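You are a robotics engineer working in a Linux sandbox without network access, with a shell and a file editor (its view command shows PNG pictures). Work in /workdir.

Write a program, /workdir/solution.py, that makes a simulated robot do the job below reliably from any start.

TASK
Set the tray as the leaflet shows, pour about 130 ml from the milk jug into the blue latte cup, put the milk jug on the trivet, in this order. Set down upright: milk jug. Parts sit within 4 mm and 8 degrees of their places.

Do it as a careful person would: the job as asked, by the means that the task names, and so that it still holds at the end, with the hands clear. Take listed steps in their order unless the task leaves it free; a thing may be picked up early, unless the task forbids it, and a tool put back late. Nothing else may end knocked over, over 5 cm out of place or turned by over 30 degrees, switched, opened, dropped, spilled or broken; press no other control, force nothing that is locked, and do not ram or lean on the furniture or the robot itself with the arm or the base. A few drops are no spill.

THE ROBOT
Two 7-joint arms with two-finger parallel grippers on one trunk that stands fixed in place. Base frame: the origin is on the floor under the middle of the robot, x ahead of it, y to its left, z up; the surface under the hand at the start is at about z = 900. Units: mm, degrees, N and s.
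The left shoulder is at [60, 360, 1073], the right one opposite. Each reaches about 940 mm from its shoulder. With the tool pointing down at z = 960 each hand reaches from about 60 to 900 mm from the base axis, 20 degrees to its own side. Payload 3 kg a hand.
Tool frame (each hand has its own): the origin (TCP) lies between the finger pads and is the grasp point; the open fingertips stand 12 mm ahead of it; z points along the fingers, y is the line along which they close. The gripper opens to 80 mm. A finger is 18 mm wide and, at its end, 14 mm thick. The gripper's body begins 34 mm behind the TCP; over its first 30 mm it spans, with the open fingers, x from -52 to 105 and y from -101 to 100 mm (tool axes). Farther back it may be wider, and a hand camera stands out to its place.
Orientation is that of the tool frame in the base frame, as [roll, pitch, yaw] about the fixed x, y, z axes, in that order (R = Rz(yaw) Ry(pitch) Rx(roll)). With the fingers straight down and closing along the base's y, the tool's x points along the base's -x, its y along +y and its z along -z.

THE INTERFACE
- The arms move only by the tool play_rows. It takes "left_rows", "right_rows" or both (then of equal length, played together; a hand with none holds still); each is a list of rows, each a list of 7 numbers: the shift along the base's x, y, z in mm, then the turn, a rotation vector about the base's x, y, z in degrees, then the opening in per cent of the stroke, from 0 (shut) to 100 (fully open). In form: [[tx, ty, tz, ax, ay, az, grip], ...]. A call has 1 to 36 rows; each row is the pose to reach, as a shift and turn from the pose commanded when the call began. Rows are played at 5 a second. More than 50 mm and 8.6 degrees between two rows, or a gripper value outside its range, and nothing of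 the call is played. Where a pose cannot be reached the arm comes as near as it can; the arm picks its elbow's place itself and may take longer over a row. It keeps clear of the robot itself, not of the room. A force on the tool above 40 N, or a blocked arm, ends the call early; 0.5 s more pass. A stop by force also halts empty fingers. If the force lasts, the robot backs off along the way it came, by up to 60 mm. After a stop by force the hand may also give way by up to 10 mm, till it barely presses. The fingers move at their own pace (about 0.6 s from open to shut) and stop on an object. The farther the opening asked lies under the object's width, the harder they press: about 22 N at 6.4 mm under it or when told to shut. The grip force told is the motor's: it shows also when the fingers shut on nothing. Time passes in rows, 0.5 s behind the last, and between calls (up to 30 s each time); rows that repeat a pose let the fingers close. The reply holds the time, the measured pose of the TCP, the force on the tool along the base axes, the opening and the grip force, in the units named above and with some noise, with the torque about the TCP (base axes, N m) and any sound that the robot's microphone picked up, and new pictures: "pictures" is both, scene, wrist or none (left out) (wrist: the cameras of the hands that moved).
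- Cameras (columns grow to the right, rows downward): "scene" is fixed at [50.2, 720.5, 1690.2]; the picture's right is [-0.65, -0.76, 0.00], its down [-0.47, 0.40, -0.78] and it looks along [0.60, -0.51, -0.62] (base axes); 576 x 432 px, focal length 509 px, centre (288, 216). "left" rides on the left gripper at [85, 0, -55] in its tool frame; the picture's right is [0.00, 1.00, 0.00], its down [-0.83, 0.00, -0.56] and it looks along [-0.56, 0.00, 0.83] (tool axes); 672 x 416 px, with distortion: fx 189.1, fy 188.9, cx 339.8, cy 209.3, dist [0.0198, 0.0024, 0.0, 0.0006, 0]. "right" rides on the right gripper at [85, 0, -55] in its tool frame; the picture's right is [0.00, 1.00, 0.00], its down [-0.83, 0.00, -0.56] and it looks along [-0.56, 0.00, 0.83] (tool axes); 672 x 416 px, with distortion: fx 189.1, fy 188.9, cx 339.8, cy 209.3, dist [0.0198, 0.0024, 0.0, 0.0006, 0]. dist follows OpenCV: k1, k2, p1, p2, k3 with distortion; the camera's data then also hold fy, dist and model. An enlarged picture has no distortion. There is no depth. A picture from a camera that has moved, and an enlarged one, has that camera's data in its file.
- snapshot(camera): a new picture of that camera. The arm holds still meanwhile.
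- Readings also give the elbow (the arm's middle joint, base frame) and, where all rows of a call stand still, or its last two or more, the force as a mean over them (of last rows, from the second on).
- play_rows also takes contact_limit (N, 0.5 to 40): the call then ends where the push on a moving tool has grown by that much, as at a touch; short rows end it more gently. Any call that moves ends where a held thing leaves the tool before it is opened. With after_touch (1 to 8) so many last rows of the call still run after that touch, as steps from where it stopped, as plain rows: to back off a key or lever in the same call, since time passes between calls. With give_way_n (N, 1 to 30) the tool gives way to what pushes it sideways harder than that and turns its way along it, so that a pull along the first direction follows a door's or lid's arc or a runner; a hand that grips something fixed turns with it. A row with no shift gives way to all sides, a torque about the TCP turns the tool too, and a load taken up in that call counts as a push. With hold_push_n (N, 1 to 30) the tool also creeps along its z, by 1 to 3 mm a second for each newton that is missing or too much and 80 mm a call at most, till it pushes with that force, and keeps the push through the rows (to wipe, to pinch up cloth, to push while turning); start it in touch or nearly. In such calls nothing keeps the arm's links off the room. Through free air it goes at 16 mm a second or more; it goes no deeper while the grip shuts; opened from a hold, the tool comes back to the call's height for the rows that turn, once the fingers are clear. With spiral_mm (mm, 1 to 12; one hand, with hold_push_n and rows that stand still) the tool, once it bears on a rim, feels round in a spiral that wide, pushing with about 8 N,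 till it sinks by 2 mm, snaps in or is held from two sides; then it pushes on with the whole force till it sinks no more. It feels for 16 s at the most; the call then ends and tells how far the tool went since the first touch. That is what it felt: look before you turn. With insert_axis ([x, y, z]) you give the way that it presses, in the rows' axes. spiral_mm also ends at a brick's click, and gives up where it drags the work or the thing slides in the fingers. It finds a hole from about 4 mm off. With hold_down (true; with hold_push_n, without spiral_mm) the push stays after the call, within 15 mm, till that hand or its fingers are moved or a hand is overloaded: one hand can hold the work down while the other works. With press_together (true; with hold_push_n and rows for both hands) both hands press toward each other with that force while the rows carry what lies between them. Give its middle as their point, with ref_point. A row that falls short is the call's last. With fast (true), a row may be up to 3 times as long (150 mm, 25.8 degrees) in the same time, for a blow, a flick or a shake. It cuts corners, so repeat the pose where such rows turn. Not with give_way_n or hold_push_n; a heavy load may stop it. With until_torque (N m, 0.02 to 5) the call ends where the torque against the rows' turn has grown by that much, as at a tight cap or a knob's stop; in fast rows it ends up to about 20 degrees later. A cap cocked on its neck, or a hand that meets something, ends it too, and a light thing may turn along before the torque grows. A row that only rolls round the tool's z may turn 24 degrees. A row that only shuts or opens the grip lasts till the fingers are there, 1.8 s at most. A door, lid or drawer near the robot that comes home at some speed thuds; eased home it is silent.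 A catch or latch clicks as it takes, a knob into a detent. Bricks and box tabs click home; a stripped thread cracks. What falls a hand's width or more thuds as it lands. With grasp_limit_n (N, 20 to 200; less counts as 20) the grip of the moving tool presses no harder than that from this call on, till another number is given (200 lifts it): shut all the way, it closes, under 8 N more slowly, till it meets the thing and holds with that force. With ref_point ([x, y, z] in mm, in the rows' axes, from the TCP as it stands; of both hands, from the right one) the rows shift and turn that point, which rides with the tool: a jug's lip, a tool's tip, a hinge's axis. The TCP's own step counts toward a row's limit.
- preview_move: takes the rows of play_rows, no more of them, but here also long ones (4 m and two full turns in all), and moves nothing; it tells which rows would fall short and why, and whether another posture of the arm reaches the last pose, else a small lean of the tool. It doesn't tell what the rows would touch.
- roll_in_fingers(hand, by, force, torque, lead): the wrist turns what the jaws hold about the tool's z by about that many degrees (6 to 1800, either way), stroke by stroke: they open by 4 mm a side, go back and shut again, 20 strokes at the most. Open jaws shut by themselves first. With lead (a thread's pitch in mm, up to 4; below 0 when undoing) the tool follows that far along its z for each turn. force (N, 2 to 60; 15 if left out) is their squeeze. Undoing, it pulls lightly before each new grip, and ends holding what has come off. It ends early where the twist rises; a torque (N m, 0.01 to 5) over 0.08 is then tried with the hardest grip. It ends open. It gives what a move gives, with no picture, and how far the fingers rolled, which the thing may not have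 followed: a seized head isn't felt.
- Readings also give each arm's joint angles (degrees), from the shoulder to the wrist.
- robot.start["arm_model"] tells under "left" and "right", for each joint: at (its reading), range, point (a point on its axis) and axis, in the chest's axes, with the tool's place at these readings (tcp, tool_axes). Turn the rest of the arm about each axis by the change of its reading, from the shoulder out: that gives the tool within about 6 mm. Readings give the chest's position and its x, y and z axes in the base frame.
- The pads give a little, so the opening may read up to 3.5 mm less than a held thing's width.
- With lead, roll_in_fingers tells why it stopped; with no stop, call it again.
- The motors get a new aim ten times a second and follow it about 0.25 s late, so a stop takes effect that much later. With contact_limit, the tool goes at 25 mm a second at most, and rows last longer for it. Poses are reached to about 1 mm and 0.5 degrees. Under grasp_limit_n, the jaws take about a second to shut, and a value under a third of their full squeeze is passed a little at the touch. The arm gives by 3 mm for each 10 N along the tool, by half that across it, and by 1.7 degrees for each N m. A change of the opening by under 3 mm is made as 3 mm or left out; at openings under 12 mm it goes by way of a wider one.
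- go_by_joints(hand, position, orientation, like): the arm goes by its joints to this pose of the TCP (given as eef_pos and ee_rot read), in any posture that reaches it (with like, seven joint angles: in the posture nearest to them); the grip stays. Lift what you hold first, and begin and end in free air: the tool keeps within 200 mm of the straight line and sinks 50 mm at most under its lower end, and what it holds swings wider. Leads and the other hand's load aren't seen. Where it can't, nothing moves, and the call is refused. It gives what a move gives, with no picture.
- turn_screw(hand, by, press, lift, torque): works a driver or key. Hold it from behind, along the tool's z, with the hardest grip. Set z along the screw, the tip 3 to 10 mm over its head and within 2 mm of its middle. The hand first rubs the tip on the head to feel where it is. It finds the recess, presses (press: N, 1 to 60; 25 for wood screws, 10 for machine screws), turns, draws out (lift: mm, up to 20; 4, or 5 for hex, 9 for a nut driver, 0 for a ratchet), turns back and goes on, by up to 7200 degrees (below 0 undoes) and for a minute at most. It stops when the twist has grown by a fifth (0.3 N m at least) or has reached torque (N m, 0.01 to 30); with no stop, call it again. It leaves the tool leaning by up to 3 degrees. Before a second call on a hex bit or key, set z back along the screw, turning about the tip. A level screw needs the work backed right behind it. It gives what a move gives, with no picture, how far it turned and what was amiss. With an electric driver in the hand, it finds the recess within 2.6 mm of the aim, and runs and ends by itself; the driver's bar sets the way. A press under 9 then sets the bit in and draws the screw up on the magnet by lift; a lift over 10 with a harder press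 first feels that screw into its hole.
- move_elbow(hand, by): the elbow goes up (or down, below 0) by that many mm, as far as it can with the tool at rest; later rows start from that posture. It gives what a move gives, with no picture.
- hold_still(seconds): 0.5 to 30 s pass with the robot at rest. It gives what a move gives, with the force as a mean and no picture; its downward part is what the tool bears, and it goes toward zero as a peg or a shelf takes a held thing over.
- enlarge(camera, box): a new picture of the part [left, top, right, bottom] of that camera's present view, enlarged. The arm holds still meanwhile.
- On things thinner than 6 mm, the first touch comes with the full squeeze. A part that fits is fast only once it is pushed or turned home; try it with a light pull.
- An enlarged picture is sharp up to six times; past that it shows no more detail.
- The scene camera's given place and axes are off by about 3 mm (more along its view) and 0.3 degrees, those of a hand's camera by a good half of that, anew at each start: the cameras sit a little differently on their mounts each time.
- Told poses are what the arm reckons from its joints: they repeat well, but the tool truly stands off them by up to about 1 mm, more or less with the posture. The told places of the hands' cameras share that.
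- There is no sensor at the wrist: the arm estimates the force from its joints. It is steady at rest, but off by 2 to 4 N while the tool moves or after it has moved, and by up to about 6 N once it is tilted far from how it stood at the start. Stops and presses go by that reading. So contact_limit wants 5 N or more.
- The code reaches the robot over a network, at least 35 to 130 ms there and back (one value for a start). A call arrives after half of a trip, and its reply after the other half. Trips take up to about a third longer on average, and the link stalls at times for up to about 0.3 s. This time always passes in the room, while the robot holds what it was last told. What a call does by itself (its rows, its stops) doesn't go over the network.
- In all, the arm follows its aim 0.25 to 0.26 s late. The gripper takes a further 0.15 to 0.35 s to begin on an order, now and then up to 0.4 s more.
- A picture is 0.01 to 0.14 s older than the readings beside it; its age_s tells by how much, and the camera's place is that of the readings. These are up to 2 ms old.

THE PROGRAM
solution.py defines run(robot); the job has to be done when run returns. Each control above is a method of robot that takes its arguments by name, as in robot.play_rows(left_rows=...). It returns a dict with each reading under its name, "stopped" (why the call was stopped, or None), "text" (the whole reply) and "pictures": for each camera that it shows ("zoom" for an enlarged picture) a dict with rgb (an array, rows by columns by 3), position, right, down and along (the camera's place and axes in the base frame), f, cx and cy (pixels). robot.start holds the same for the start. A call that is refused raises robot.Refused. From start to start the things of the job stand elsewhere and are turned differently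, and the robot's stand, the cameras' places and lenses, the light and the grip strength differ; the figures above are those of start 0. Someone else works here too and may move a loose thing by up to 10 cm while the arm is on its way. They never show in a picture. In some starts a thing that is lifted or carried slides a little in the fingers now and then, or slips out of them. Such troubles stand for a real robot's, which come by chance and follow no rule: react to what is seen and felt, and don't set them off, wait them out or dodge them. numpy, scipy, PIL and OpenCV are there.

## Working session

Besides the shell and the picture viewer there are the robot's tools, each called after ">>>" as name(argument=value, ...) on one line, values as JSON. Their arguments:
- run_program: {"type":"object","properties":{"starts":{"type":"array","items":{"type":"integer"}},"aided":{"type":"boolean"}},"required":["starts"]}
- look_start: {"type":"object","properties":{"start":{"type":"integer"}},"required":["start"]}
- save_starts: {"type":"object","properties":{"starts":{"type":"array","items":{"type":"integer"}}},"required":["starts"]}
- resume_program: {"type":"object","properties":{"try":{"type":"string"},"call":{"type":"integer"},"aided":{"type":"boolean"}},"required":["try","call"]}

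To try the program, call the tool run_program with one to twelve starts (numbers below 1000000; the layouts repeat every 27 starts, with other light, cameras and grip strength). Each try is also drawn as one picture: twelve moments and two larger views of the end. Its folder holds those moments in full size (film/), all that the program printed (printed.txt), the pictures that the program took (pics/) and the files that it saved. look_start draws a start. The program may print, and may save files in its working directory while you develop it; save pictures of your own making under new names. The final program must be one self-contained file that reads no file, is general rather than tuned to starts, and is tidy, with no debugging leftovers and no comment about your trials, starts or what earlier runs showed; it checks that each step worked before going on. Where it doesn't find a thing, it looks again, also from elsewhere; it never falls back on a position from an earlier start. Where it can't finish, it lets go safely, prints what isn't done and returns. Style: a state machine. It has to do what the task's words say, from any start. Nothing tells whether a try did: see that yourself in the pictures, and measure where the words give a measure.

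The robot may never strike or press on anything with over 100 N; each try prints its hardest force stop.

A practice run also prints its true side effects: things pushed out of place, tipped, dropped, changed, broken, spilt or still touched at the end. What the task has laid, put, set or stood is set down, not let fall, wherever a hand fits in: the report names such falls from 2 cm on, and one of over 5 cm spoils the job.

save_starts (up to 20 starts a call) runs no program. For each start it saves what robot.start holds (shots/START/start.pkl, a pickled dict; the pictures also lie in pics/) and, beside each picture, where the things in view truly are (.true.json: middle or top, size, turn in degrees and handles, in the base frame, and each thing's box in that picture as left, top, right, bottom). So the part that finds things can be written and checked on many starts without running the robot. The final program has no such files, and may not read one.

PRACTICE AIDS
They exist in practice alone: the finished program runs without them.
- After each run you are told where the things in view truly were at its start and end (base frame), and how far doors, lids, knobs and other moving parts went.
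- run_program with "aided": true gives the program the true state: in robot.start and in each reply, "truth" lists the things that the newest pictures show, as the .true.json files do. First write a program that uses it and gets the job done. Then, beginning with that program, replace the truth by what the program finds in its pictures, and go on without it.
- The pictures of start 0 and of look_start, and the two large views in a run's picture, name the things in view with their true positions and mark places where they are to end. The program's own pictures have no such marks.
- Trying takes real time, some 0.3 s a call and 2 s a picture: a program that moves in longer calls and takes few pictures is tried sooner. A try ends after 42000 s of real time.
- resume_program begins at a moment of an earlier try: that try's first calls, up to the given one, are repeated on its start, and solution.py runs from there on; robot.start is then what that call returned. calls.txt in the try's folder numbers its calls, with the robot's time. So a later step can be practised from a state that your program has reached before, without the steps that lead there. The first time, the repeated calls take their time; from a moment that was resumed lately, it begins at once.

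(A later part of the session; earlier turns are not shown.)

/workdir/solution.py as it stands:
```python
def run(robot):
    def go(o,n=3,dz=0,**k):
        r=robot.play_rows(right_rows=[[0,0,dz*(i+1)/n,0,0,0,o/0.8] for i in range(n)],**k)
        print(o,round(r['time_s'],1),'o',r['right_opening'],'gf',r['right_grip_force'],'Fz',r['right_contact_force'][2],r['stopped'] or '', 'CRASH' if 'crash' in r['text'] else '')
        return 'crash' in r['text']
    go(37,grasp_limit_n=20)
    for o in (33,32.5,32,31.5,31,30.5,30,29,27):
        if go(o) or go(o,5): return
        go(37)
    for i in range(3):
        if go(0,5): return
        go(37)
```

```bash
cd /workdir; export OMP_NUM_THREADS=1 OPENBLAS_NUM_THREADS=1; cat dev/build.sh; cat dev/pt.sh; bash dev/build.sh; wc -l src/*.py solution.py
```

```text
#!/bin/bash
# build.sh [extra files] -> solution.py
cd /workdir; python3 - "$@" <<'P'
import sys,glob
fs=sorted(glob.glob('src/*.py'))+['dev/'+a for a in sys.argv[1:]]
open('solution.py','w').write('\n\n\n'.join(open(f).read().strip('\n') for f in fs)+'\n')
P
python3 -m py_compile solution.py
cd /workdir; export OMP_NUM_THREADS=1 OPENBLAS_NUM_THREADS=1
(python3 ${1:-dev/plan_test.py} $(seq 0 13) > tmp/o1 2>&1 &  python3 ${1:-dev/plan_test.py} $(seq 14 26) > tmp/o2 2>&1; wait); cat tmp/o1 tmp/o2 | cut -c1-200 | uniq | sed 's/Done, with.*//' | paste -s -d' ' | sed 's/ calls [0-9]* relax [0-9]* t [0-9]* cpu \([0-9]*\) */\n/g; s/  */ /g' | cut -c1-330
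    10 src/00_head.py
   207 src/10_geometry.py
   301 src/20_arm.py
   142 src/30_things.py
   128 src/40_views.py
   272 src/50_fit.py
    69 src/55_looks.py
   180 src/60_scout.py
   530 src/70_errands.py
   134 src/80_pour.py
   196 src/90_service.py
  2187 solution.py
  4356 total
```

```bash
cd /workdir; cat src/00_head.py src/10_geometry.py src/20_arm.py
```

```text
"""Latte service: sets the tray as the leaflet shows, pours the milk and puts the jug on the trivet."""

from collections import namedtuple

import cv2
import numpy as np
from scipy.ndimage import grey_closing
from scipy.spatial.transform import Rotation


# ---------------------------------------------------------------- geometry

UP = np.array([0.0, 0.0, 1.0])
DOWN = np.diag([-1.0, 1.0, -1.0])


def vec(*values):
    return np.array(values if len(values) > 1 else values[0], float)


def squared(v):
    return np.einsum("...i,...i", v, v)


def length(v):
    return np.sqrt(squared(v))


def unit(v):
    return v / np.maximum(length(v), 1e-9)[..., None]


def wrapped(angle, period=360.0):
    return (angle + period / 2) % period - period / 2


def bearing(v):
    return np.degrees(np.arctan2(v[..., 1], v[..., 0]))


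def frame(position=(0, 0, 0), axes=np.eye(3)):
    """Poses are 4 x 4 matrices; all helpers also take stacks of them."""
    position = np.asarray(position, float)
    pose = np.zeros(np.broadcast_shapes(position.shape[:-1], axes.shape[:-2]) + (4, 4))
    pose[..., :3, :3], pose[..., :3, 3], pose[..., 3, 3] = axes, position, 1.0
    return pose


def shift(x=0.0, y=0.0, z=0.0):
    return frame(np.stack(np.broadcast_arrays(x, y, z), -1))


def turn(rotation_vector):
    v = np.array(rotation_vector, float)
    axes = Rotation.from_rotvec(v.reshape(-1, 3), degrees=True).as_matrix()
    return frame(axes=axes.reshape(v.shape + (3,)))


def rx(angle):
    return turn(np.multiply.outer(angle, (1, 0, 0)))


def ry(angle):
    return turn(np.multiply.outer(angle, (0, 1, 0)))


def rz(angle):
    return turn(np.multiply.outer(angle, (0, 0, 1)))


def about(point, motion):
    """The motion, made about that point instead of the origin."""
    return frame(point) @ motion @ frame(-np.asarray(point, float))


def place_of(pose):
    return pose[..., :3, 3]


def yaw_of(pose):
    return bearing(pose[..., :3, 0])


def tilt_of(pose):
    return np.degrees(np.arccos(np.clip(pose[..., 2, 2], -1, 1)))


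def inverse(pose):
    return np.linalg.inv(pose)


def apply(pose, points):
    return points @ np.swapaxes(pose[..., :3, :3], -1, -2) + pose[..., None, :3, 3]


def at(pose, x=0.0, y=0.0, z=0.0):
    return place_of(pose @ shift(x, y, z))


def turn_between(a, b):
    """The rotation vector, in base axes, that takes the axes of a to those of b."""
    change = b[..., :3, :3] @ np.swapaxes(a[..., :3, :3], -1, -2)
    return Rotation.from_matrix(change.reshape(-1, 3, 3)).as_rotvec(degrees=True).reshape(change.shape[:-1])


def near(a, b, millimetres, degrees):
    return length(place_of(a) - place_of(b)) <= millimetres and length(turn_between(a, b)) <= degrees


def lean_and_spin(pose):
    """Splits a pose's rotation into turn(lean) @ rz(spin)."""
    lean = unit(np.cross(UP, pose[..., :3, 2])) * tilt_of(pose)[..., None]
    return lean, yaw_of(turn(-lean) @ pose)


def upright(pose):
    return frame(place_of(pose)) @ rz(lean_and_spin(pose)[1])


def glide(a, b, count, long_way=False):
    """Poses on the way from a to b. Lean and spin blend apart, so what is upright stays so."""
    (lean_a, spin_a), (lean_b, spin_b) = lean_and_spin(a), lean_and_spin(b)
    spin = wrapped(spin_b - spin_a)
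    if long_way:
        spin = spin - 360 * np.sign(spin)
    part = np.arange(1, count + 1) / count

    def blend(first, last):
        return first[..., None, :] + (last - first)[..., None, :] * part[:, None]

    return (frame(blend(place_of(a), place_of(b))) @ turn(blend(lean_a, lean_b))
            @ rz(np.asarray(spin_a)[..., None] + np.asarray(spin)[..., None] * part))


def grid(*choices):
    """Every combination of the choices, as one flat array for each."""
    return [g.ravel().astype(float) for g in np.meshgrid(*choices, indexing="ij")]


def cheapest(costs, count):
    """The indices of the lowest finite costs."""
    order = np.argsort(costs)[:count]
    return order[np.isfinite(costs[order])]


def square(middle, half):
    """The corners of a level square."""
    return middle + np.stack(grid((-half, half), (-half, half), (0,)), -1)


def hand_axes(heading=0.0, tilt=0.0, roll=0.0):
    """Fingers down, then leant toward the heading; at roll 0 the camera trails the fingers."""
    return rz(heading) @ ry(-np.asarray(tilt)) @ frame(axes=DOWN) @ rz(roll)


class Solid:
    """A box or a cylinder that the hands keep clear of, by a margin."""

    def __init__(self, pose, half, is_round, margin=0.0):
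        self.pose, self.half, self.is_round, self.margin = pose, vec(half), is_round, margin

    def placed(self, pose, margin=0.0):
        return Solid(pose @ self.pose, self.half, self.is_round, self.margin + margin)

    def gap(self, points):
        local = (points - place_of(self.pose)) @ self.pose[:3, :3]
        x, y, z = np.moveaxis(np.abs(local) - self.half, -1, 0)
        if self.is_round:
            x, y = np.hypot(local[..., 0], local[..., 1]) - self.half[0], np.minimum(z, 0)
        outside = np.sqrt(np.maximum(x, 0) ** 2 + np.maximum(y, 0) ** 2 + np.maximum(z, 0) ** 2)
        return outside + np.minimum(np.maximum(np.maximum(x, y), z), 0) - self.margin

    def blocks(self, eye, points):
        """Whether the solid stands between the eye and each point."""
        start = (eye - place_of(self.pose)) @ self.pose[:3, :3]
        ray = (points - eye) @ self.pose[:3, :3] + 1e-9
        crossings = np.stack([(-self.half - start) / ray, (self.half - start) / ray])
        enter, leave = crossings.min(0).max(-1), crossings.max(0).min(-1)
        if self.is_round:
            flat = (ray[..., :2] ** 2).sum(-1)
            nearest = -ray[..., :2] @ start[:2] / flat
            chord = np.sqrt(np.maximum(nearest ** 2 + (self.half[0] ** 2 - start[:2] @ start[:2]) / flat, 0))
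            enter, leave = np.maximum(enter, nearest - chord), np.minimum(leave, nearest + chord)
        return np.maximum(enter, 0) < np.minimum(leave, 0.995)

    def skin(self, spacing=24.0):
        """Points spread over the surface."""
        steps = [np.linspace(-h, h, int(2 * h / spacing) + 2) for h in self.half]
        if self.is_round:
            angle, z = grid(np.linspace(0, 2 * np.pi, int(7 * self.half[0] / spacing) + 6), steps[2])
            points = np.stack([self.half[0] * np.cos(angle), self.half[0] * np.sin(angle), z], -1)
        else:
            points = np.stack(grid(*steps), -1)
            points = points[(np.abs(points) > self.half - 1e-6).any(1)]
        return apply(self.pose, points)


def box(x, y, z, margin=0.0):
    span = vec(x, y, z)
    return Solid(frame(span.mean(1)), np.abs(span[:, 1] - span[:, 0]) / 2, False, margin)


def disc(radius, z, margin=0.0):
    return Solid(shift(z=np.mean(z)), (radius, radius, (z[1] - z[0]) / 2), True, margin)


def rod(a, b, radius, margin=0.0):
    a, b = vec(a), vec(b)
    along = unit(b - a)
    lean = unit(np.cross(UP, along)) * np.degrees(np.arccos(along[2]))
    return Solid(frame((a + b) / 2) @ turn(lean), (radius, radius, length(b - a) / 2), True, margin)


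def clearance(solids, points, radius=0.0):
    """The least gap between the solids and each set of points (or of balls with that radius)."""
    gaps = [(solid.gap(points) - radius).min(-1) for solid in solids]
    return np.min(gaps, 0) if gaps else np.full(points.shape[:-2], np.inf)
# ---------------------------------------------------------------- arms

FULL_OPENING = 80.0
FINGERTIP = 12.5
PAD_MIDDLE = 4.0
EMPTY = frame(axes=DOWN)
HAND = [
    box((-20, 20), (-101, 101), (-34, -56)),
    box((-30, 30), (-101, 101), (-56, -112)),
    box((-52, -30), (-18, 18), (-45, -80)),
    box((30, 105), (-18, 18), (-45, -80)),
    disc(50, (-230, -112)),
    box((-25, 25), (-95, -50), (-115, -160)),
]
HAND_BODY = np.concatenate([solid.skin() for solid in HAND])
LINK_RADIUS = 66.0
READY_JOINTS = (0, -20, 0, 108, 0, 88, 0)


class Trouble(Exception):
    """A step did not go as it should."""


class Moved(Trouble):
    """A thing is not where it was."""

    def __init__(self, name):
        super().__init__(f"the {name} is not where it was")
        self.name = name


class Lost(Moved):
    """A thing has moved, and it is not known where to."""


class Missing(Trouble):
    """A search has found nothing."""


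class Stopped(Trouble):
    """The robot cut a move short."""


class Stuck(Trouble):
    """An arm can't get where it should."""


def hand_skin(opening):
    """Points on the hand, in the tool frame."""
    x, side, z = grid((-9, 9), (-1, 1), (FINGERTIP, -4.5, -22))
    inner = np.stack([x, side * opening / 2, z], -1)
    outer = np.stack([x, side * (opening / 2 + np.where(z < -10, 25, 14)), z], -1)
    return np.concatenate([inner, outer, HAND_BODY])


def finger_solids(opening):
    """The fingers and the plate that they run on, in the tool frame."""
    solids = [box((-25, 25), (-101, 101), (-34, -56))]
    for side in (-1, 1):
        inner = side * (opening / 2 - 1)
        solids += [box((-10, 10), (inner, inner + side * 16), (-5, FINGERTIP + 1)),
                   box((-12, 12), (inner, inner + side * 28), (-34, -5))]
    return solids


def crowding(solids, points, radius=0.0):
    """Grows as a way passes a solid closer than its ends do, and is infinite if it runs into one."""
    cost = 0.0
    for solid in solids:
        if solid.gap(points.mean(1)).min() > length(np.ptp(points[0], axis=0)) + radius:
            continue
        gaps = solid.gap(points).min(1) - radius
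        ends = min(gaps[0], gaps[-1]) - 1.5
        if gaps.min() < min(0, ends):
            return np.inf
        cost += 0.05 * max(0, min(15, ends) - gaps.min())
    return cost


class Kinematics:
    """Foretells the joint angles along a path: the arm moves its joints as little as it can."""

    def __init__(self, start, side):
        model = start["arm_model"][side]
        chest = frame(start["chest position"], vec(start["chest axes"]).T)
        self.zero, self.limits = vec(model["at"]), vec(model["range"]).T
        self.points = apply(chest, vec(model["point"]))
        self.axes = unit(vec(model["axis"]) @ chest[:3, :3].T)
        self.tool = chest @ frame(model["tcp"], vec(model["tool_axes"]).T)
        self.cross = np.cross(np.eye(3), self.axes[:, None, :])

    def forward(self, joints):
        """The tool poses, and the points and axes of the joints, for a stack of joint angles."""
        angle = np.radians(joints - self.zero)[..., None, None]
        turns = np.eye(3) + np.sin(angle) * self.cross + (1 - np.cos(angle)) * (self.cross @ self.cross)
        points, axes = np.empty((2, len(joints), 7, 3))
        rotation, offset = np.eye(3), np.zeros(3)
        for i in range(7):
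            points[:, i], axes[:, i] = rotation @ self.points[i] + offset, rotation @ self.axes[i]
            rotation = rotation @ turns[:, i]
            offset = points[:, i] - rotation @ self.points[i]
        return frame(offset, rotation) @ self.tool, points, axes

    def track(self, joints, paths):
        """The joint angles along each path, and how much the worst posture on it strains the arm."""
        joints = np.array(np.broadcast_to(joints, (len(paths), 7)))
        history, strain, slack = [], np.zeros(len(paths)), np.maximum(2 - self.margins(joints), 0)
        for goal in np.swapaxes(paths, 0, 1):
            for _ in range(3):
                pose, points, axes = self.forward(joints)
                twist = np.cross(pose[:, :3, :3], goal[:, :3, :3], axis=1).sum(2) / 2
                error = np.concatenate([(place_of(goal) - place_of(pose)) / 300, twist], 1)
                rates = np.concatenate([np.cross(axes, place_of(pose)[:, None] - points) / 300, axes], 2)
                pull = np.linalg.solve(np.swapaxes(rates, 1, 2) @ rates + 1e-3 * np.eye(6), error[..., None])
                joints = joints + np.clip(np.degrees(rates @ pull)[..., 0], -25, 25)
            history.append(joints)
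            strain = np.maximum(strain, self.strain(joints, slack) + np.where(length(error) > 0.006, np.inf, 0))
        return np.stack(history, 1), strain

    def margins(self, joints):
        """The degrees left to each joint's limits, to a stretched elbow and to a straight wrist."""
        low, high = self.limits
        return np.concatenate([joints - low - 5, high - joints - 5, 2 * (joints[:, [3]] - 38), joints[:, [5]] - 12], 1)

    def strain(self, joints, slack=0.0):
        margins = self.margins(joints) + slack
        return np.where(margins.min(1) < 0, np.inf, (np.maximum(1 - margins / 25, 0) ** 2).sum(1))

    def rate(self, joints, goals, in_hand=EMPTY):
        """What it costs to bring the tool from these joint angles to each goal, and the joint angles there."""
        joints = np.broadcast_to(joints, (len(goals), 7))
        starts = self.forward(joints)[0]
        costs, ends = [], []
        for long_way in (False, True):
            paths = glide(starts @ in_hand, goals @ in_hand, 14, long_way) @ inverse(in_hand)[..., None, :, :]
            history, strain = self.track(joints, paths)
            costs.append(strain + np.abs(history[:, -1] - joints).max(1) / 600)
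            ends.append(history[:, -1])
        return np.min(costs, 0), np.array(ends)[np.argmin(costs, 0), np.arange(len(goals))]

    def links(self, joints):
        """The middles of balls that cover the forearm and the wrist."""
        points = self.forward(joints)[1]
        part = np.linspace(0, 1, 6)[:, None]
        return points[:, [3]] * (1 - part) + points[:, [4]] * part


class Stance:
    """An arm's posture and load, as they are or as they would be."""

    def __init__(self, kinematics, joints, pose, opening, held=None, in_hand=EMPTY):
        self.kinematics, self.joints, self.pose, self.in_hand = kinematics, joints, pose, in_hand
        load = [apply(in_hand, solid.skin(16)) for solid in SHAPES.get(held, ())]
        self.skin = np.concatenate([hand_skin(opening)] + load)

    def along(self, path):
        """The joint angles along a path, and the strain on it."""
        history, strain = self.kinematics.track(self.joints, np.array(path)[None])
        return history[0], strain[0]

    def crowding(self, path, history, solids):
        links = self.kinematics.links(np.concatenate([[self.joints], history]))
        return (crowding(solids, links, LINK_RADIUS)
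                + crowding(solids, apply(np.concatenate([[self.pose], path]), self.skin)))

    def route(self, goal, solids):
        """A low, free way to the goal: up or back, across and down. None if there is none."""
        a, b = self.pose @ self.in_hand, goal @ self.in_hand
        rise, back_a, back_b = grid((0, 15, 30, 55, 95, 150, 230, 320), (0, 100, 220), (0, 100, 220))
        height = min(a[2, 3], b[2, 3]) + rise

        def corner(end, back):
            inward = unit(self.kinematics.points[0, :2] - end[:2, 3])
            return shift(back * inward[0], back * inward[1], np.maximum(height - end[2, 3], 0)) @ end

        first, second = corner(a, back_a), corner(b, back_b)
        paths = np.concatenate([np.concatenate(
            [glide(a, first, 6), glide(first, second, 24, long_way), glide(second, b, 6)], 1)
            for long_way in (False, True)]) @ inverse(self.in_hand)
        history, strain = self.kinematics.track(self.joints, paths)
        detour = np.tile(rise / 1000 + (back_a + back_b) / 1500, 2)
        costs = strain + detour + np.abs(history[:, -1] - self.joints).max(1) / 600
        best, least = None, np.inf
        for i in np.argsort(costs):
            if costs[i] >= least:
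                break
            cost = costs[i] + self.crowding(paths[i], history[i], solids)
            if cost < least:
                best, least = paths[i], cost
        return best


class Link:
    """Calls the robot and keeps its newest readings."""

    def __init__(self, robot):
        self.robot, self.readings = robot, dict(robot.start)

    def call(self, name, **arguments):
        try:
            reply = getattr(self.robot, name)(**arguments)
        except self.robot.Refused as refusal:
            raise Trouble(f"{name} was refused: {refusal}") from None
        self.readings.update(reply)
        return reply


class Arm:
    def __init__(self, link, side):
        self.link, self.side = link, side
        self.kinematics = Kinematics(link.readings, side)
        self.asked_opening = min(self.opening, FULL_OPENING)
        self.held, self.in_hand, self.home = None, EMPTY, self.pose
        self.camera = Camera(self, link.readings["pictures"][side])

    def reading(self, name):
        return self.link.readings[f"{self.side}_{name}"]

    @property
    def pose(self):
        axes = Rotation.from_euler("xyz", self.reading("ee_rot"), degrees=True).as_matrix()
        return frame(self.reading("eef_pos"), axes)

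    @property
    def joints(self):
        return vec(self.reading("joint angles"))

    @property
    def opening(self):
        return self.reading("opening")

    @property
    def stance(self):
        opening = max(self.asked_opening if not self.held else 0, self.opening)
        return Stance(self.kinematics, self.joints, self.pose, opening, self.held, self.in_hand)

    def limbs(self, margin=0.0):
        shoulder, elbow, wrist = self.kinematics.forward(self.joints[None])[1][0, [0, 3, 4]]
        return [rod(shoulder, elbow, LINK_RADIUS, margin),
                rod(elbow, wrist + 60 * unit(wrist - elbow), LINK_RADIUS, margin)]

    def solids(self):
        """This arm as an obstacle to the other."""
        return [box((-55, 105), (-101, 101), (-260, FINGERTIP)).placed(self.pose, 25), *self.limbs(39)]

    def blinds(self):
        """What of this arm can hide things from the other's camera."""
        hand = [*HAND, *finger_solids(self.opening), disc(LINK_RADIUS, (-330, -200))]
        return [solid.placed(self.pose) for solid in hand] + self.limbs()

    def play(self, poses, **options):
        """Plays one call. Returns why it was stopped, if it was."""
        now = self.pose
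        grip = np.full((len(poses), 1), 100 * self.asked_opening / FULL_OPENING)
        rows = np.concatenate([place_of(poses) - place_of(now), turn_between(now, poses), grip], 1)
        return self.link.call("play_rows", **{f"{self.side}_rows": rows.round(3).tolist()}, **options)["stopped"]

    def set_opening(self, opening, rows=2, **options):
        self.asked_opening = float(np.clip(opening, 0, FULL_OPENING))
        self.play(np.array([self.pose] * rows), **options)

    def follow(self, path, pace=1.0, touch=None):
        """Moves the tool along the poses, easing in and out. Returns whether it ended at a touch."""
        path = np.concatenate([[self.pose], np.reshape(path, (-1, 4, 4))])
        steps, turns = np.diff(place_of(path), axis=0), turn_between(path[:-1], path[1:])
        rows = np.maximum(np.maximum(length(steps) / 36, length(turns) / 6.2) / pace, 1e-6)
        clock = np.concatenate([[0], np.cumsum(rows)])
        calls = int(np.ceil(clock[-1] / 34))
        count = int(np.ceil(clock[-1] / calls))
        part = np.arange(1, count + 1) / count
        if touch is None:
            part = 0.4 * part + 0.6 * part ** 2 * (3 - 2 * part)
        for call in range(calls):
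            index = np.interp((call + part) * clock[-1] / calls, clock, np.arange(len(path)))
            before = np.minimum(index.astype(int), len(steps) - 1)
            share = (index - before)[:, None]
            poses = frame(place_of(path[before]) + share * steps[before],
                          (turn(share * turns[before]) @ path[before])[:, :3, :3])
            stopped = self.play(poses, **({"contact_limit": touch} if touch else {}))
            if stopped and touch:
                return True
            if stopped:
                raise Stopped(f"the {self.side} arm was stopped: {stopped}")
            if not near(self.pose, poses[-1], 8, 4):
                raise Stuck(f"the {self.side} arm fell short")
        return False

    def settle_at(self, pose, pace=0.5):
        """Goes to a near pose, and once more if it stands off."""
        self.follow(pose, pace)
        if not near(self.pose, pose, 0.6, 1):
            self.follow(pose, pace)

    def raise_elbow(self):
        self.link.call("move_elbow", hand=self.side, by=250)

    def relax(self):
        """Brings the arm back to its easiest posture, with the tool where it is."""
        if np.abs(self.joints - READY_JOINTS).max() > 20:
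            self.link.call("go_by_joints", hand=self.side, position=self.reading("eef_pos"),
                           orientation=self.reading("ee_rot"), like=list(READY_JOINTS))
```

```bash
cd /workdir; cat src/30_things.py src/40_views.py
```

```text
# ---------------------------------------------------------------- the things

TRAY, TRIVET, MACHINE = "serving board", "trivet", "espresso machine"
SAUCER, CUP, JUG, SPOON = "latte saucer", "blue latte cup", "milk jug", "latte spoon"
BISCUIT_DISH, BISCUIT, SUGAR_DISH, SUGAR = "biscuit dish", "almond biscuit", "sugar dish", "sugar lump"

COUNTER_TOP = 900.0
BOARD_TOP = COUNTER_TOP + 9.5
WORKTOP = box((-2000, 2000), (-2000, 2000), (0, BOARD_TOP))

# A thing's frame has its origin under the middle of its foot, z up and x toward its handle.
SHAPES = {
    TRAY: [box((-165, 165), (-95, 95), (0, 16), 0.5)],
    TRIVET: [disc(56, (0, 8), 1)],
    SAUCER: [disc(70, (15, 21), 3), disc(50, (7, 15), 3), disc(30, (0, 7), 3)],
    BISCUIT_DISH: [disc(29, (11, 22), 0.5), disc(23, (0, 11), 0.5)],
    SUGAR_DISH: [disc(24, (10, 19), 0.5), disc(18, (0, 10), 0.5)],
    BISCUIT: [disc(16.5, (0, 19), 3)],
    SUGAR: [box((-8, 8), (-8, 8), (0, 16), 3)],
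    SPOON: [box((-60, 60), (-11, 11), (0, 8), 4)],
    CUP: [disc(50, (25, 65), 3), disc(40, (0, 25), 3), box((45, 85), (-6, 6), (15, 60), 3)],
    JUG: [disc(44, (0, 70), 3), disc(42, (70, 110), 3),
          box((41, 77), (-9, 9), (28, 104), 4), box((-58, -35), (-12, 12), (90, 110), 5)],
}

# Measured from the spot under the machine's power button: its body, its drip tray, its filter handle,
# the things along the wall, and the room that the leaflet leans in.
FURNITURE = [
    box((-18, 400), (-178, 92), (0, 560), 15),
    box((-57, 0), (-178, 92), (0, 61), 8),
    rod((-105, -65, 193), (0, -94, 208), 14, 20),
    box((85, 400), (-900, -178), (0, 150), 10),
    box((0, 330), (70, 600), (-200, 0)).placed(shift(x=-400) @ ry(-54), 8),
    box((-210, 400), (70, 600), (0, 268), 8),
]
# Till the machine is found, the hands stay high and near the robot.
UNSEEN = [box((730, 2000), (-2000, 2000), (0, 1500)), box((300, 2000), (-2000, 2000), (0, COUNTER_TOP + 280))]

# The leaflet's steps and then the jug: what each goes on, its place there, and the turn after which it looks the same.
PLACES = {
    SAUCER: (TRAY, shift(-78, 0, 11), 0),
    BISCUIT_DISH: (TRAY, shift(48, 34, 11), 0),
    BISCUIT: (BISCUIT_DISH, shift(z=8), 0),
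    SUGAR_DISH: (TRAY, shift(122, 34, 11), 0),
    SUGAR: (SUGAR_DISH, shift(z=8), 90),
    SPOON: (TRAY, shift(80, -52, 11), 360),
    CUP: (SAUCER, shift(z=8) @ rz(180), 360),
    JUG: (TRIVET, shift(z=8), 0),
}
PARKING = {"left": shift(330, 400, 1270) @ EMPTY, "right": shift(330, -400, 1270) @ EMPTY}


class Room:
    """Where the things are believed to be, and the ways between them."""

    def __init__(self, arms):
        self.arms, self.poses, self.machine = arms, {}, None

    def other(self, arm):
        return self.arms[arm is self.arms[0]]

    def holder(self, name):
        return next((arm for arm in self.arms if arm.held == name), None)

    def pose(self, name):
        arm = self.holder(name)
        return arm.pose @ arm.in_hand if arm else self.poses[name]

    def goal(self, name):
        """A thing's place. Where its base sits a hair off its own, that is halfway between the two."""
        base, place, _ = PLACES[name]
        spot = place_of(self.poses[base])
        if base in PLACES and length(place_of(self.goal(base)) - spot) < 3.5:
            spot = (spot + place_of(self.goal(base))) / 2
        return frame(spot) @ rz(yaw_of(self.poses[TRAY])) @ place

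    def offset(self, name):
        """How far a thing is from its place: sideways and upward in mm, turned and tilted in degrees."""
        pose, period = inverse(self.goal(name)) @ self.pose(name), PLACES[name][2]
        middle = at(pose, *LOOKS[name].middle) - LOOKS[name].middle
        turned = abs(wrapped(lean_and_spin(pose)[1], period)) if period else 0.0
        return vec(length(middle[:2]), abs(middle[2]), turned, tilt_of(pose))

    def riders(self, name):
        """What stands in its place on the thing, or on that in turn."""
        parts = [part for part, (base, _, _) in PLACES.items() if base == name and {base, part} <= set(self.poses)
                 and not self.holder(part) and self.offset(part)[0] < 12]
        return parts + [rider for part in parts for rider in self.riders(part)]

    def note(self, name, pose):
        """Takes in a sighting. What stands on the thing has moved with it."""
        if name in self.poses:
            old = self.poses[name]
            motion = pose @ inverse(old) if name == TRAY else frame(place_of(pose) - place_of(old))
            for part in self.riders(name):
                self.poses[part] = motion @ self.poses[part]
        self.poses[name] = pose
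        arm = self.holder(name)
        if arm:
            arm.in_hand = inverse(arm.pose) @ pose

    def top(self, name):
        return place_of(self.pose(name))[2] + max(place_of(solid.pose)[2] + solid.half[2] for solid in SHAPES[name])

    def things(self, without=()):
        return [solid.placed(self.pose(name)) for name in self.poses if name not in without for solid in SHAPES[name]]

    def furniture(self):
        return UNSEEN if self.machine is None else [solid.placed(self.machine) for solid in FURNITURE]

    def solids(self, without=()):
        return [WORKTOP] + self.furniture() + self.things(without)

    def obstacles(self, arm):
        return self.solids([arm.held]) + self.other(arm).solids()

    def move(self, arm, goals, pace=1.0):
        """Moves the tool to the first of the goals that has a free way. Returns whether one had."""
        for goal in goals:
            way = arm.stance.route(goal, self.obstacles(arm))
            if way is not None:
                arm.follow(way, pace)
                return True
        return False

    def park(self, arm):
        if not near(arm.pose, PARKING[arm.side], 10, 5):
            if not self.move(arm, [PARKING[arm.side]]):
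                raise Stuck(f"the {arm.side} arm has no way out")
            arm.relax()

    def untangle(self):
        """Lifts the empty hands clear of the things, whatever their arms' postures, and unwinds the arms."""
        for arm in [arm for arm in self.arms if not arm.held]:
            back, aside = grid((0, -80, -160), vec(0, 80, 160) * np.sign(PARKING[arm.side][1, 3]))
            ways = glide(arm.pose, shift(back, aside, max(1270 - arm.pose[2, 3], 0)) @ arm.pose, 30)
            solids, skin = self.obstacles(arm), arm.stance.skin
            costs = vec([crowding(solids, apply(np.concatenate([[arm.pose], way]), skin)) for way in ways])
            for way in ways[cheapest(costs - np.abs(aside) / 1000, 1)]:
                arm.play(way)
            if arm.pose[2, 3] > 1200 and arm.pose[0, 3] < 560:
                arm.relax()
# ---------------------------------------------------------------- pictures

def camera_pose(picture):
    return frame(picture["position"], vec(picture["right"], picture["down"], picture["along"]).T)


def blurred(image, size):
    return cv2.GaussianBlur(image, (0, 0), size)


def grain(image, size):
    """Which way edges run, however faint, as the cosine and sine of twice their angle. Stripes cancel out."""
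    down, across = np.gradient(size * np.log(blurred(image, max(0.55 * size, 0.7)) + 0.1), axis=(0, 1))
    doubled = np.dstack([(down ** 2 - across ** 2).mean(-1), -2 * (down * across).mean(-1)])
    doubled /= length(doubled)[..., None] + 0.03 ** 2
    return blurred(doubled, size) - blurred(doubled, 4 * size)


class View:
    """An enlarged picture from a hand's camera."""

    def __init__(self, picture, tool, opening, offset, white, blinds=()):
        self.rgb = np.asarray(picture["rgb"], np.float32) / np.float32(white)
        self.camera = frame(tool[:3, :3] @ offset) @ camera_pose(picture)
        self.eye = place_of(self.camera)
        self.focal, self.middle = picture["f"], vec(picture["cx"], picture["cy"]) - 0.5
        self.tool = tool
        self.blinds = [solid.placed(tool) for solid in finger_solids(opening)] + list(blinds)
        self.filtered = {}

    def project(self, points):
        local = (points - self.eye) @ self.camera[:3, :3]
        return self.middle + self.focal * local[..., :2] / np.maximum(local[..., 2:], 1)

    def scale(self, points):
        """Pixels to the millimetre at the points."""
        return self.focal / np.maximum((points - self.eye) @ self.camera[:3, 2], 1)

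    def shows(self, points, solids=()):
        """Which of the points lie in the picture with nothing in front of them."""
        pixels = self.project(points)
        seen = ((pixels > 2) & (pixels < vec(self.rgb.shape[1::-1]) - 3)).all(-1)
        for solid in [*self.blinds, *solids]:
            seen &= ~solid.blocks(self.eye, points)
        return seen

    def sample(self, pixels, size=1.0, lens=blurred):
        """The colours at the pixels, or what else a filter of that size makes of the picture."""
        size = 2 ** (round(2 * np.log2(max(size, 0.7))) / 2)
        if (lens, size) not in self.filtered:
            self.filtered[lens, size] = lens(self.rgb, size)
        count = pixels.size // 2
        where = np.resize(np.asarray(pixels, np.float32), (count // 1024 + 1, 1024, 2))
        found = cv2.remap(self.filtered[lens, size], where, None, cv2.INTER_LINEAR, borderMode=cv2.BORDER_REPLICATE)
        return found.reshape(-1, found.shape[-1])[:count].reshape(pixels.shape[:-1] + found.shape[-1:])


class Camera:
    """The camera on one hand."""

    def __init__(self, arm, picture):
        self.arm = arm
        self.mount = inverse(arm.pose) @ camera_pose(picture)
        self.focal, self.middle = picture["f"], vec(picture["cx"], picture["cy"])
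        self.bulge = picture.get("dist", [0])[0]
        self.size = vec(np.shape(picture["rgb"])[1::-1])
        self.offset, self.white = np.zeros(3), np.ones(3)

    def pixels(self, points):
        local = apply(inverse(self.arm.pose @ self.mount), points)
        slopes = local[:, :2] / np.maximum(local[:, 2:], 1)
        return self.middle + self.focal * slopes * (1 + self.bulge * length(slopes)[:, None] ** 2)

    def faces(self, points):
        pixels = self.pixels(points)
        return (pixels.max(0) > 0).all() and (pixels.min(0) < self.size).all()

    def view(self, points, blinds=()):
        """A new picture, enlarged so that the points just fit in."""
        pixels = self.pixels(points)
        low, high = np.clip(pixels.min(0), 0, self.size), np.clip(pixels.max(0), 0, self.size)
        half = self.size / 2 * np.clip(((high - low) / self.size).max(), 1 / 6, 1)
        centre = np.clip((low + high) / 2, half, self.size - half)
        corners = np.concatenate([centre - half, centre + half]).round().astype(int)
        picture = self.arm.link.call("enlarge", camera=self.arm.side, box=corners.tolist())["pictures"]["zoom"]
        return View(picture, self.arm.pose, self.arm.opening, self.offset, self.white, blinds)

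    def calibrate(self, area, counter):
        """Takes the pale counter for white, and learns from the open fingers where the camera truly sits."""
        view = self.view(area)
        colours = view.sample(view.project(counter[view.shows(counter)]))
        self.white = self.white * np.median(colours[colours.sum(1) > np.percentile(colours.sum(1), 55)], 0)
        view = self.view(apply(self.arm.pose, np.stack(grid((-12, 12), (-68, 68), (-12, 18)), -1)))
        view.blinds = []
        starts = view.tool @ shift(*grid(*[(-3, 0, 3)] * 3))
        fingers = fit(OPEN_FINGERS, starts, [view], 1.5, vec(4, 4, 4, 0.01, 0.01, 0.01), drift=0)[0]
        if fingers.share > 0.5:
            self.offset = self.offset - place_of(inverse(view.tool) @ fingers.pose)

    def eyes(self, eye, points, solids, blinds):
        """The best free places for the camera near the eye, and their costs: their distance and what is hidden."""
        inward = unit((self.arm.kinematics.points[0] - eye) * (1, 1, 0))
        back, aside, rise = grid((0, 70, 150, 230), (0, -100, 100), (0, 60, -110))
        eyes = eye + np.outer(back, inward) + np.outer(aside, np.cross(UP, inward)) + np.outer(rise, UP)
        core = points.mean(0) + np.stack(grid((-50, 0, 50), (-50, 0, 50), (20,)), -1)
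        hidden = vec([np.any([solid.blocks(each, core) for solid in blinds], 0).mean() for each in eyes])
        costs = (back + 1.5 * np.abs(aside) + np.abs(rise) * np.where(rise < 0, 1.5, 1)) / 200 + 3 * hidden
        best = cheapest(np.where(clearance(solids, eyes[:, None]) > 30, costs, np.inf), 10)
        return eyes[best], costs[best]

    def stands(self, eye, points, solids, blinds):
        """Free tool poses, the easiest first, with the camera near the eye and the points clear of the fingers."""
        eyes, costs = self.eyes(eye, points, solids, blinds)
        choices = np.array(grid(range(len(eyes)), range(0, 360, 30), range(0, 360, 60), (0, 15, 30)), int)
        which, spin, heading, tilt = choices[:, (choices[3] > 0) | (choices[2] == 0)]
        axes, eyes = hand_axes(heading, tilt, spin + heading), eyes[which]
        tools = frame(eyes) @ axes @ frame(-place_of(self.mount))
        rays = (points - eyes[:, None]) @ axes[:, :3, :3]
        ahead = np.degrees(np.arctan2(-rays[..., 0], rays[..., 2]))
        aside = np.degrees(np.arcsin(unit(rays)[..., 1]))
        outside = np.maximum(np.maximum(-8 - ahead, ahead - 45), np.abs(aside) - 45).max(1)
        cost = costs[which] + np.maximum(outside, -6) / 12 + tilt / 150
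        best = np.argsort(cost)[:360]
        best = best[clearance(solids, apply(tools[best], hand_skin(FULL_OPENING))) > 8][:120]
        if len(best) == 0:
            return []
        cost = cost[best] + self.arm.kinematics.rate(self.arm.joints, tools[best])[0]
        return [tools[best[i]] for i in np.argsort(cost) if np.isfinite(cost[i])]
```

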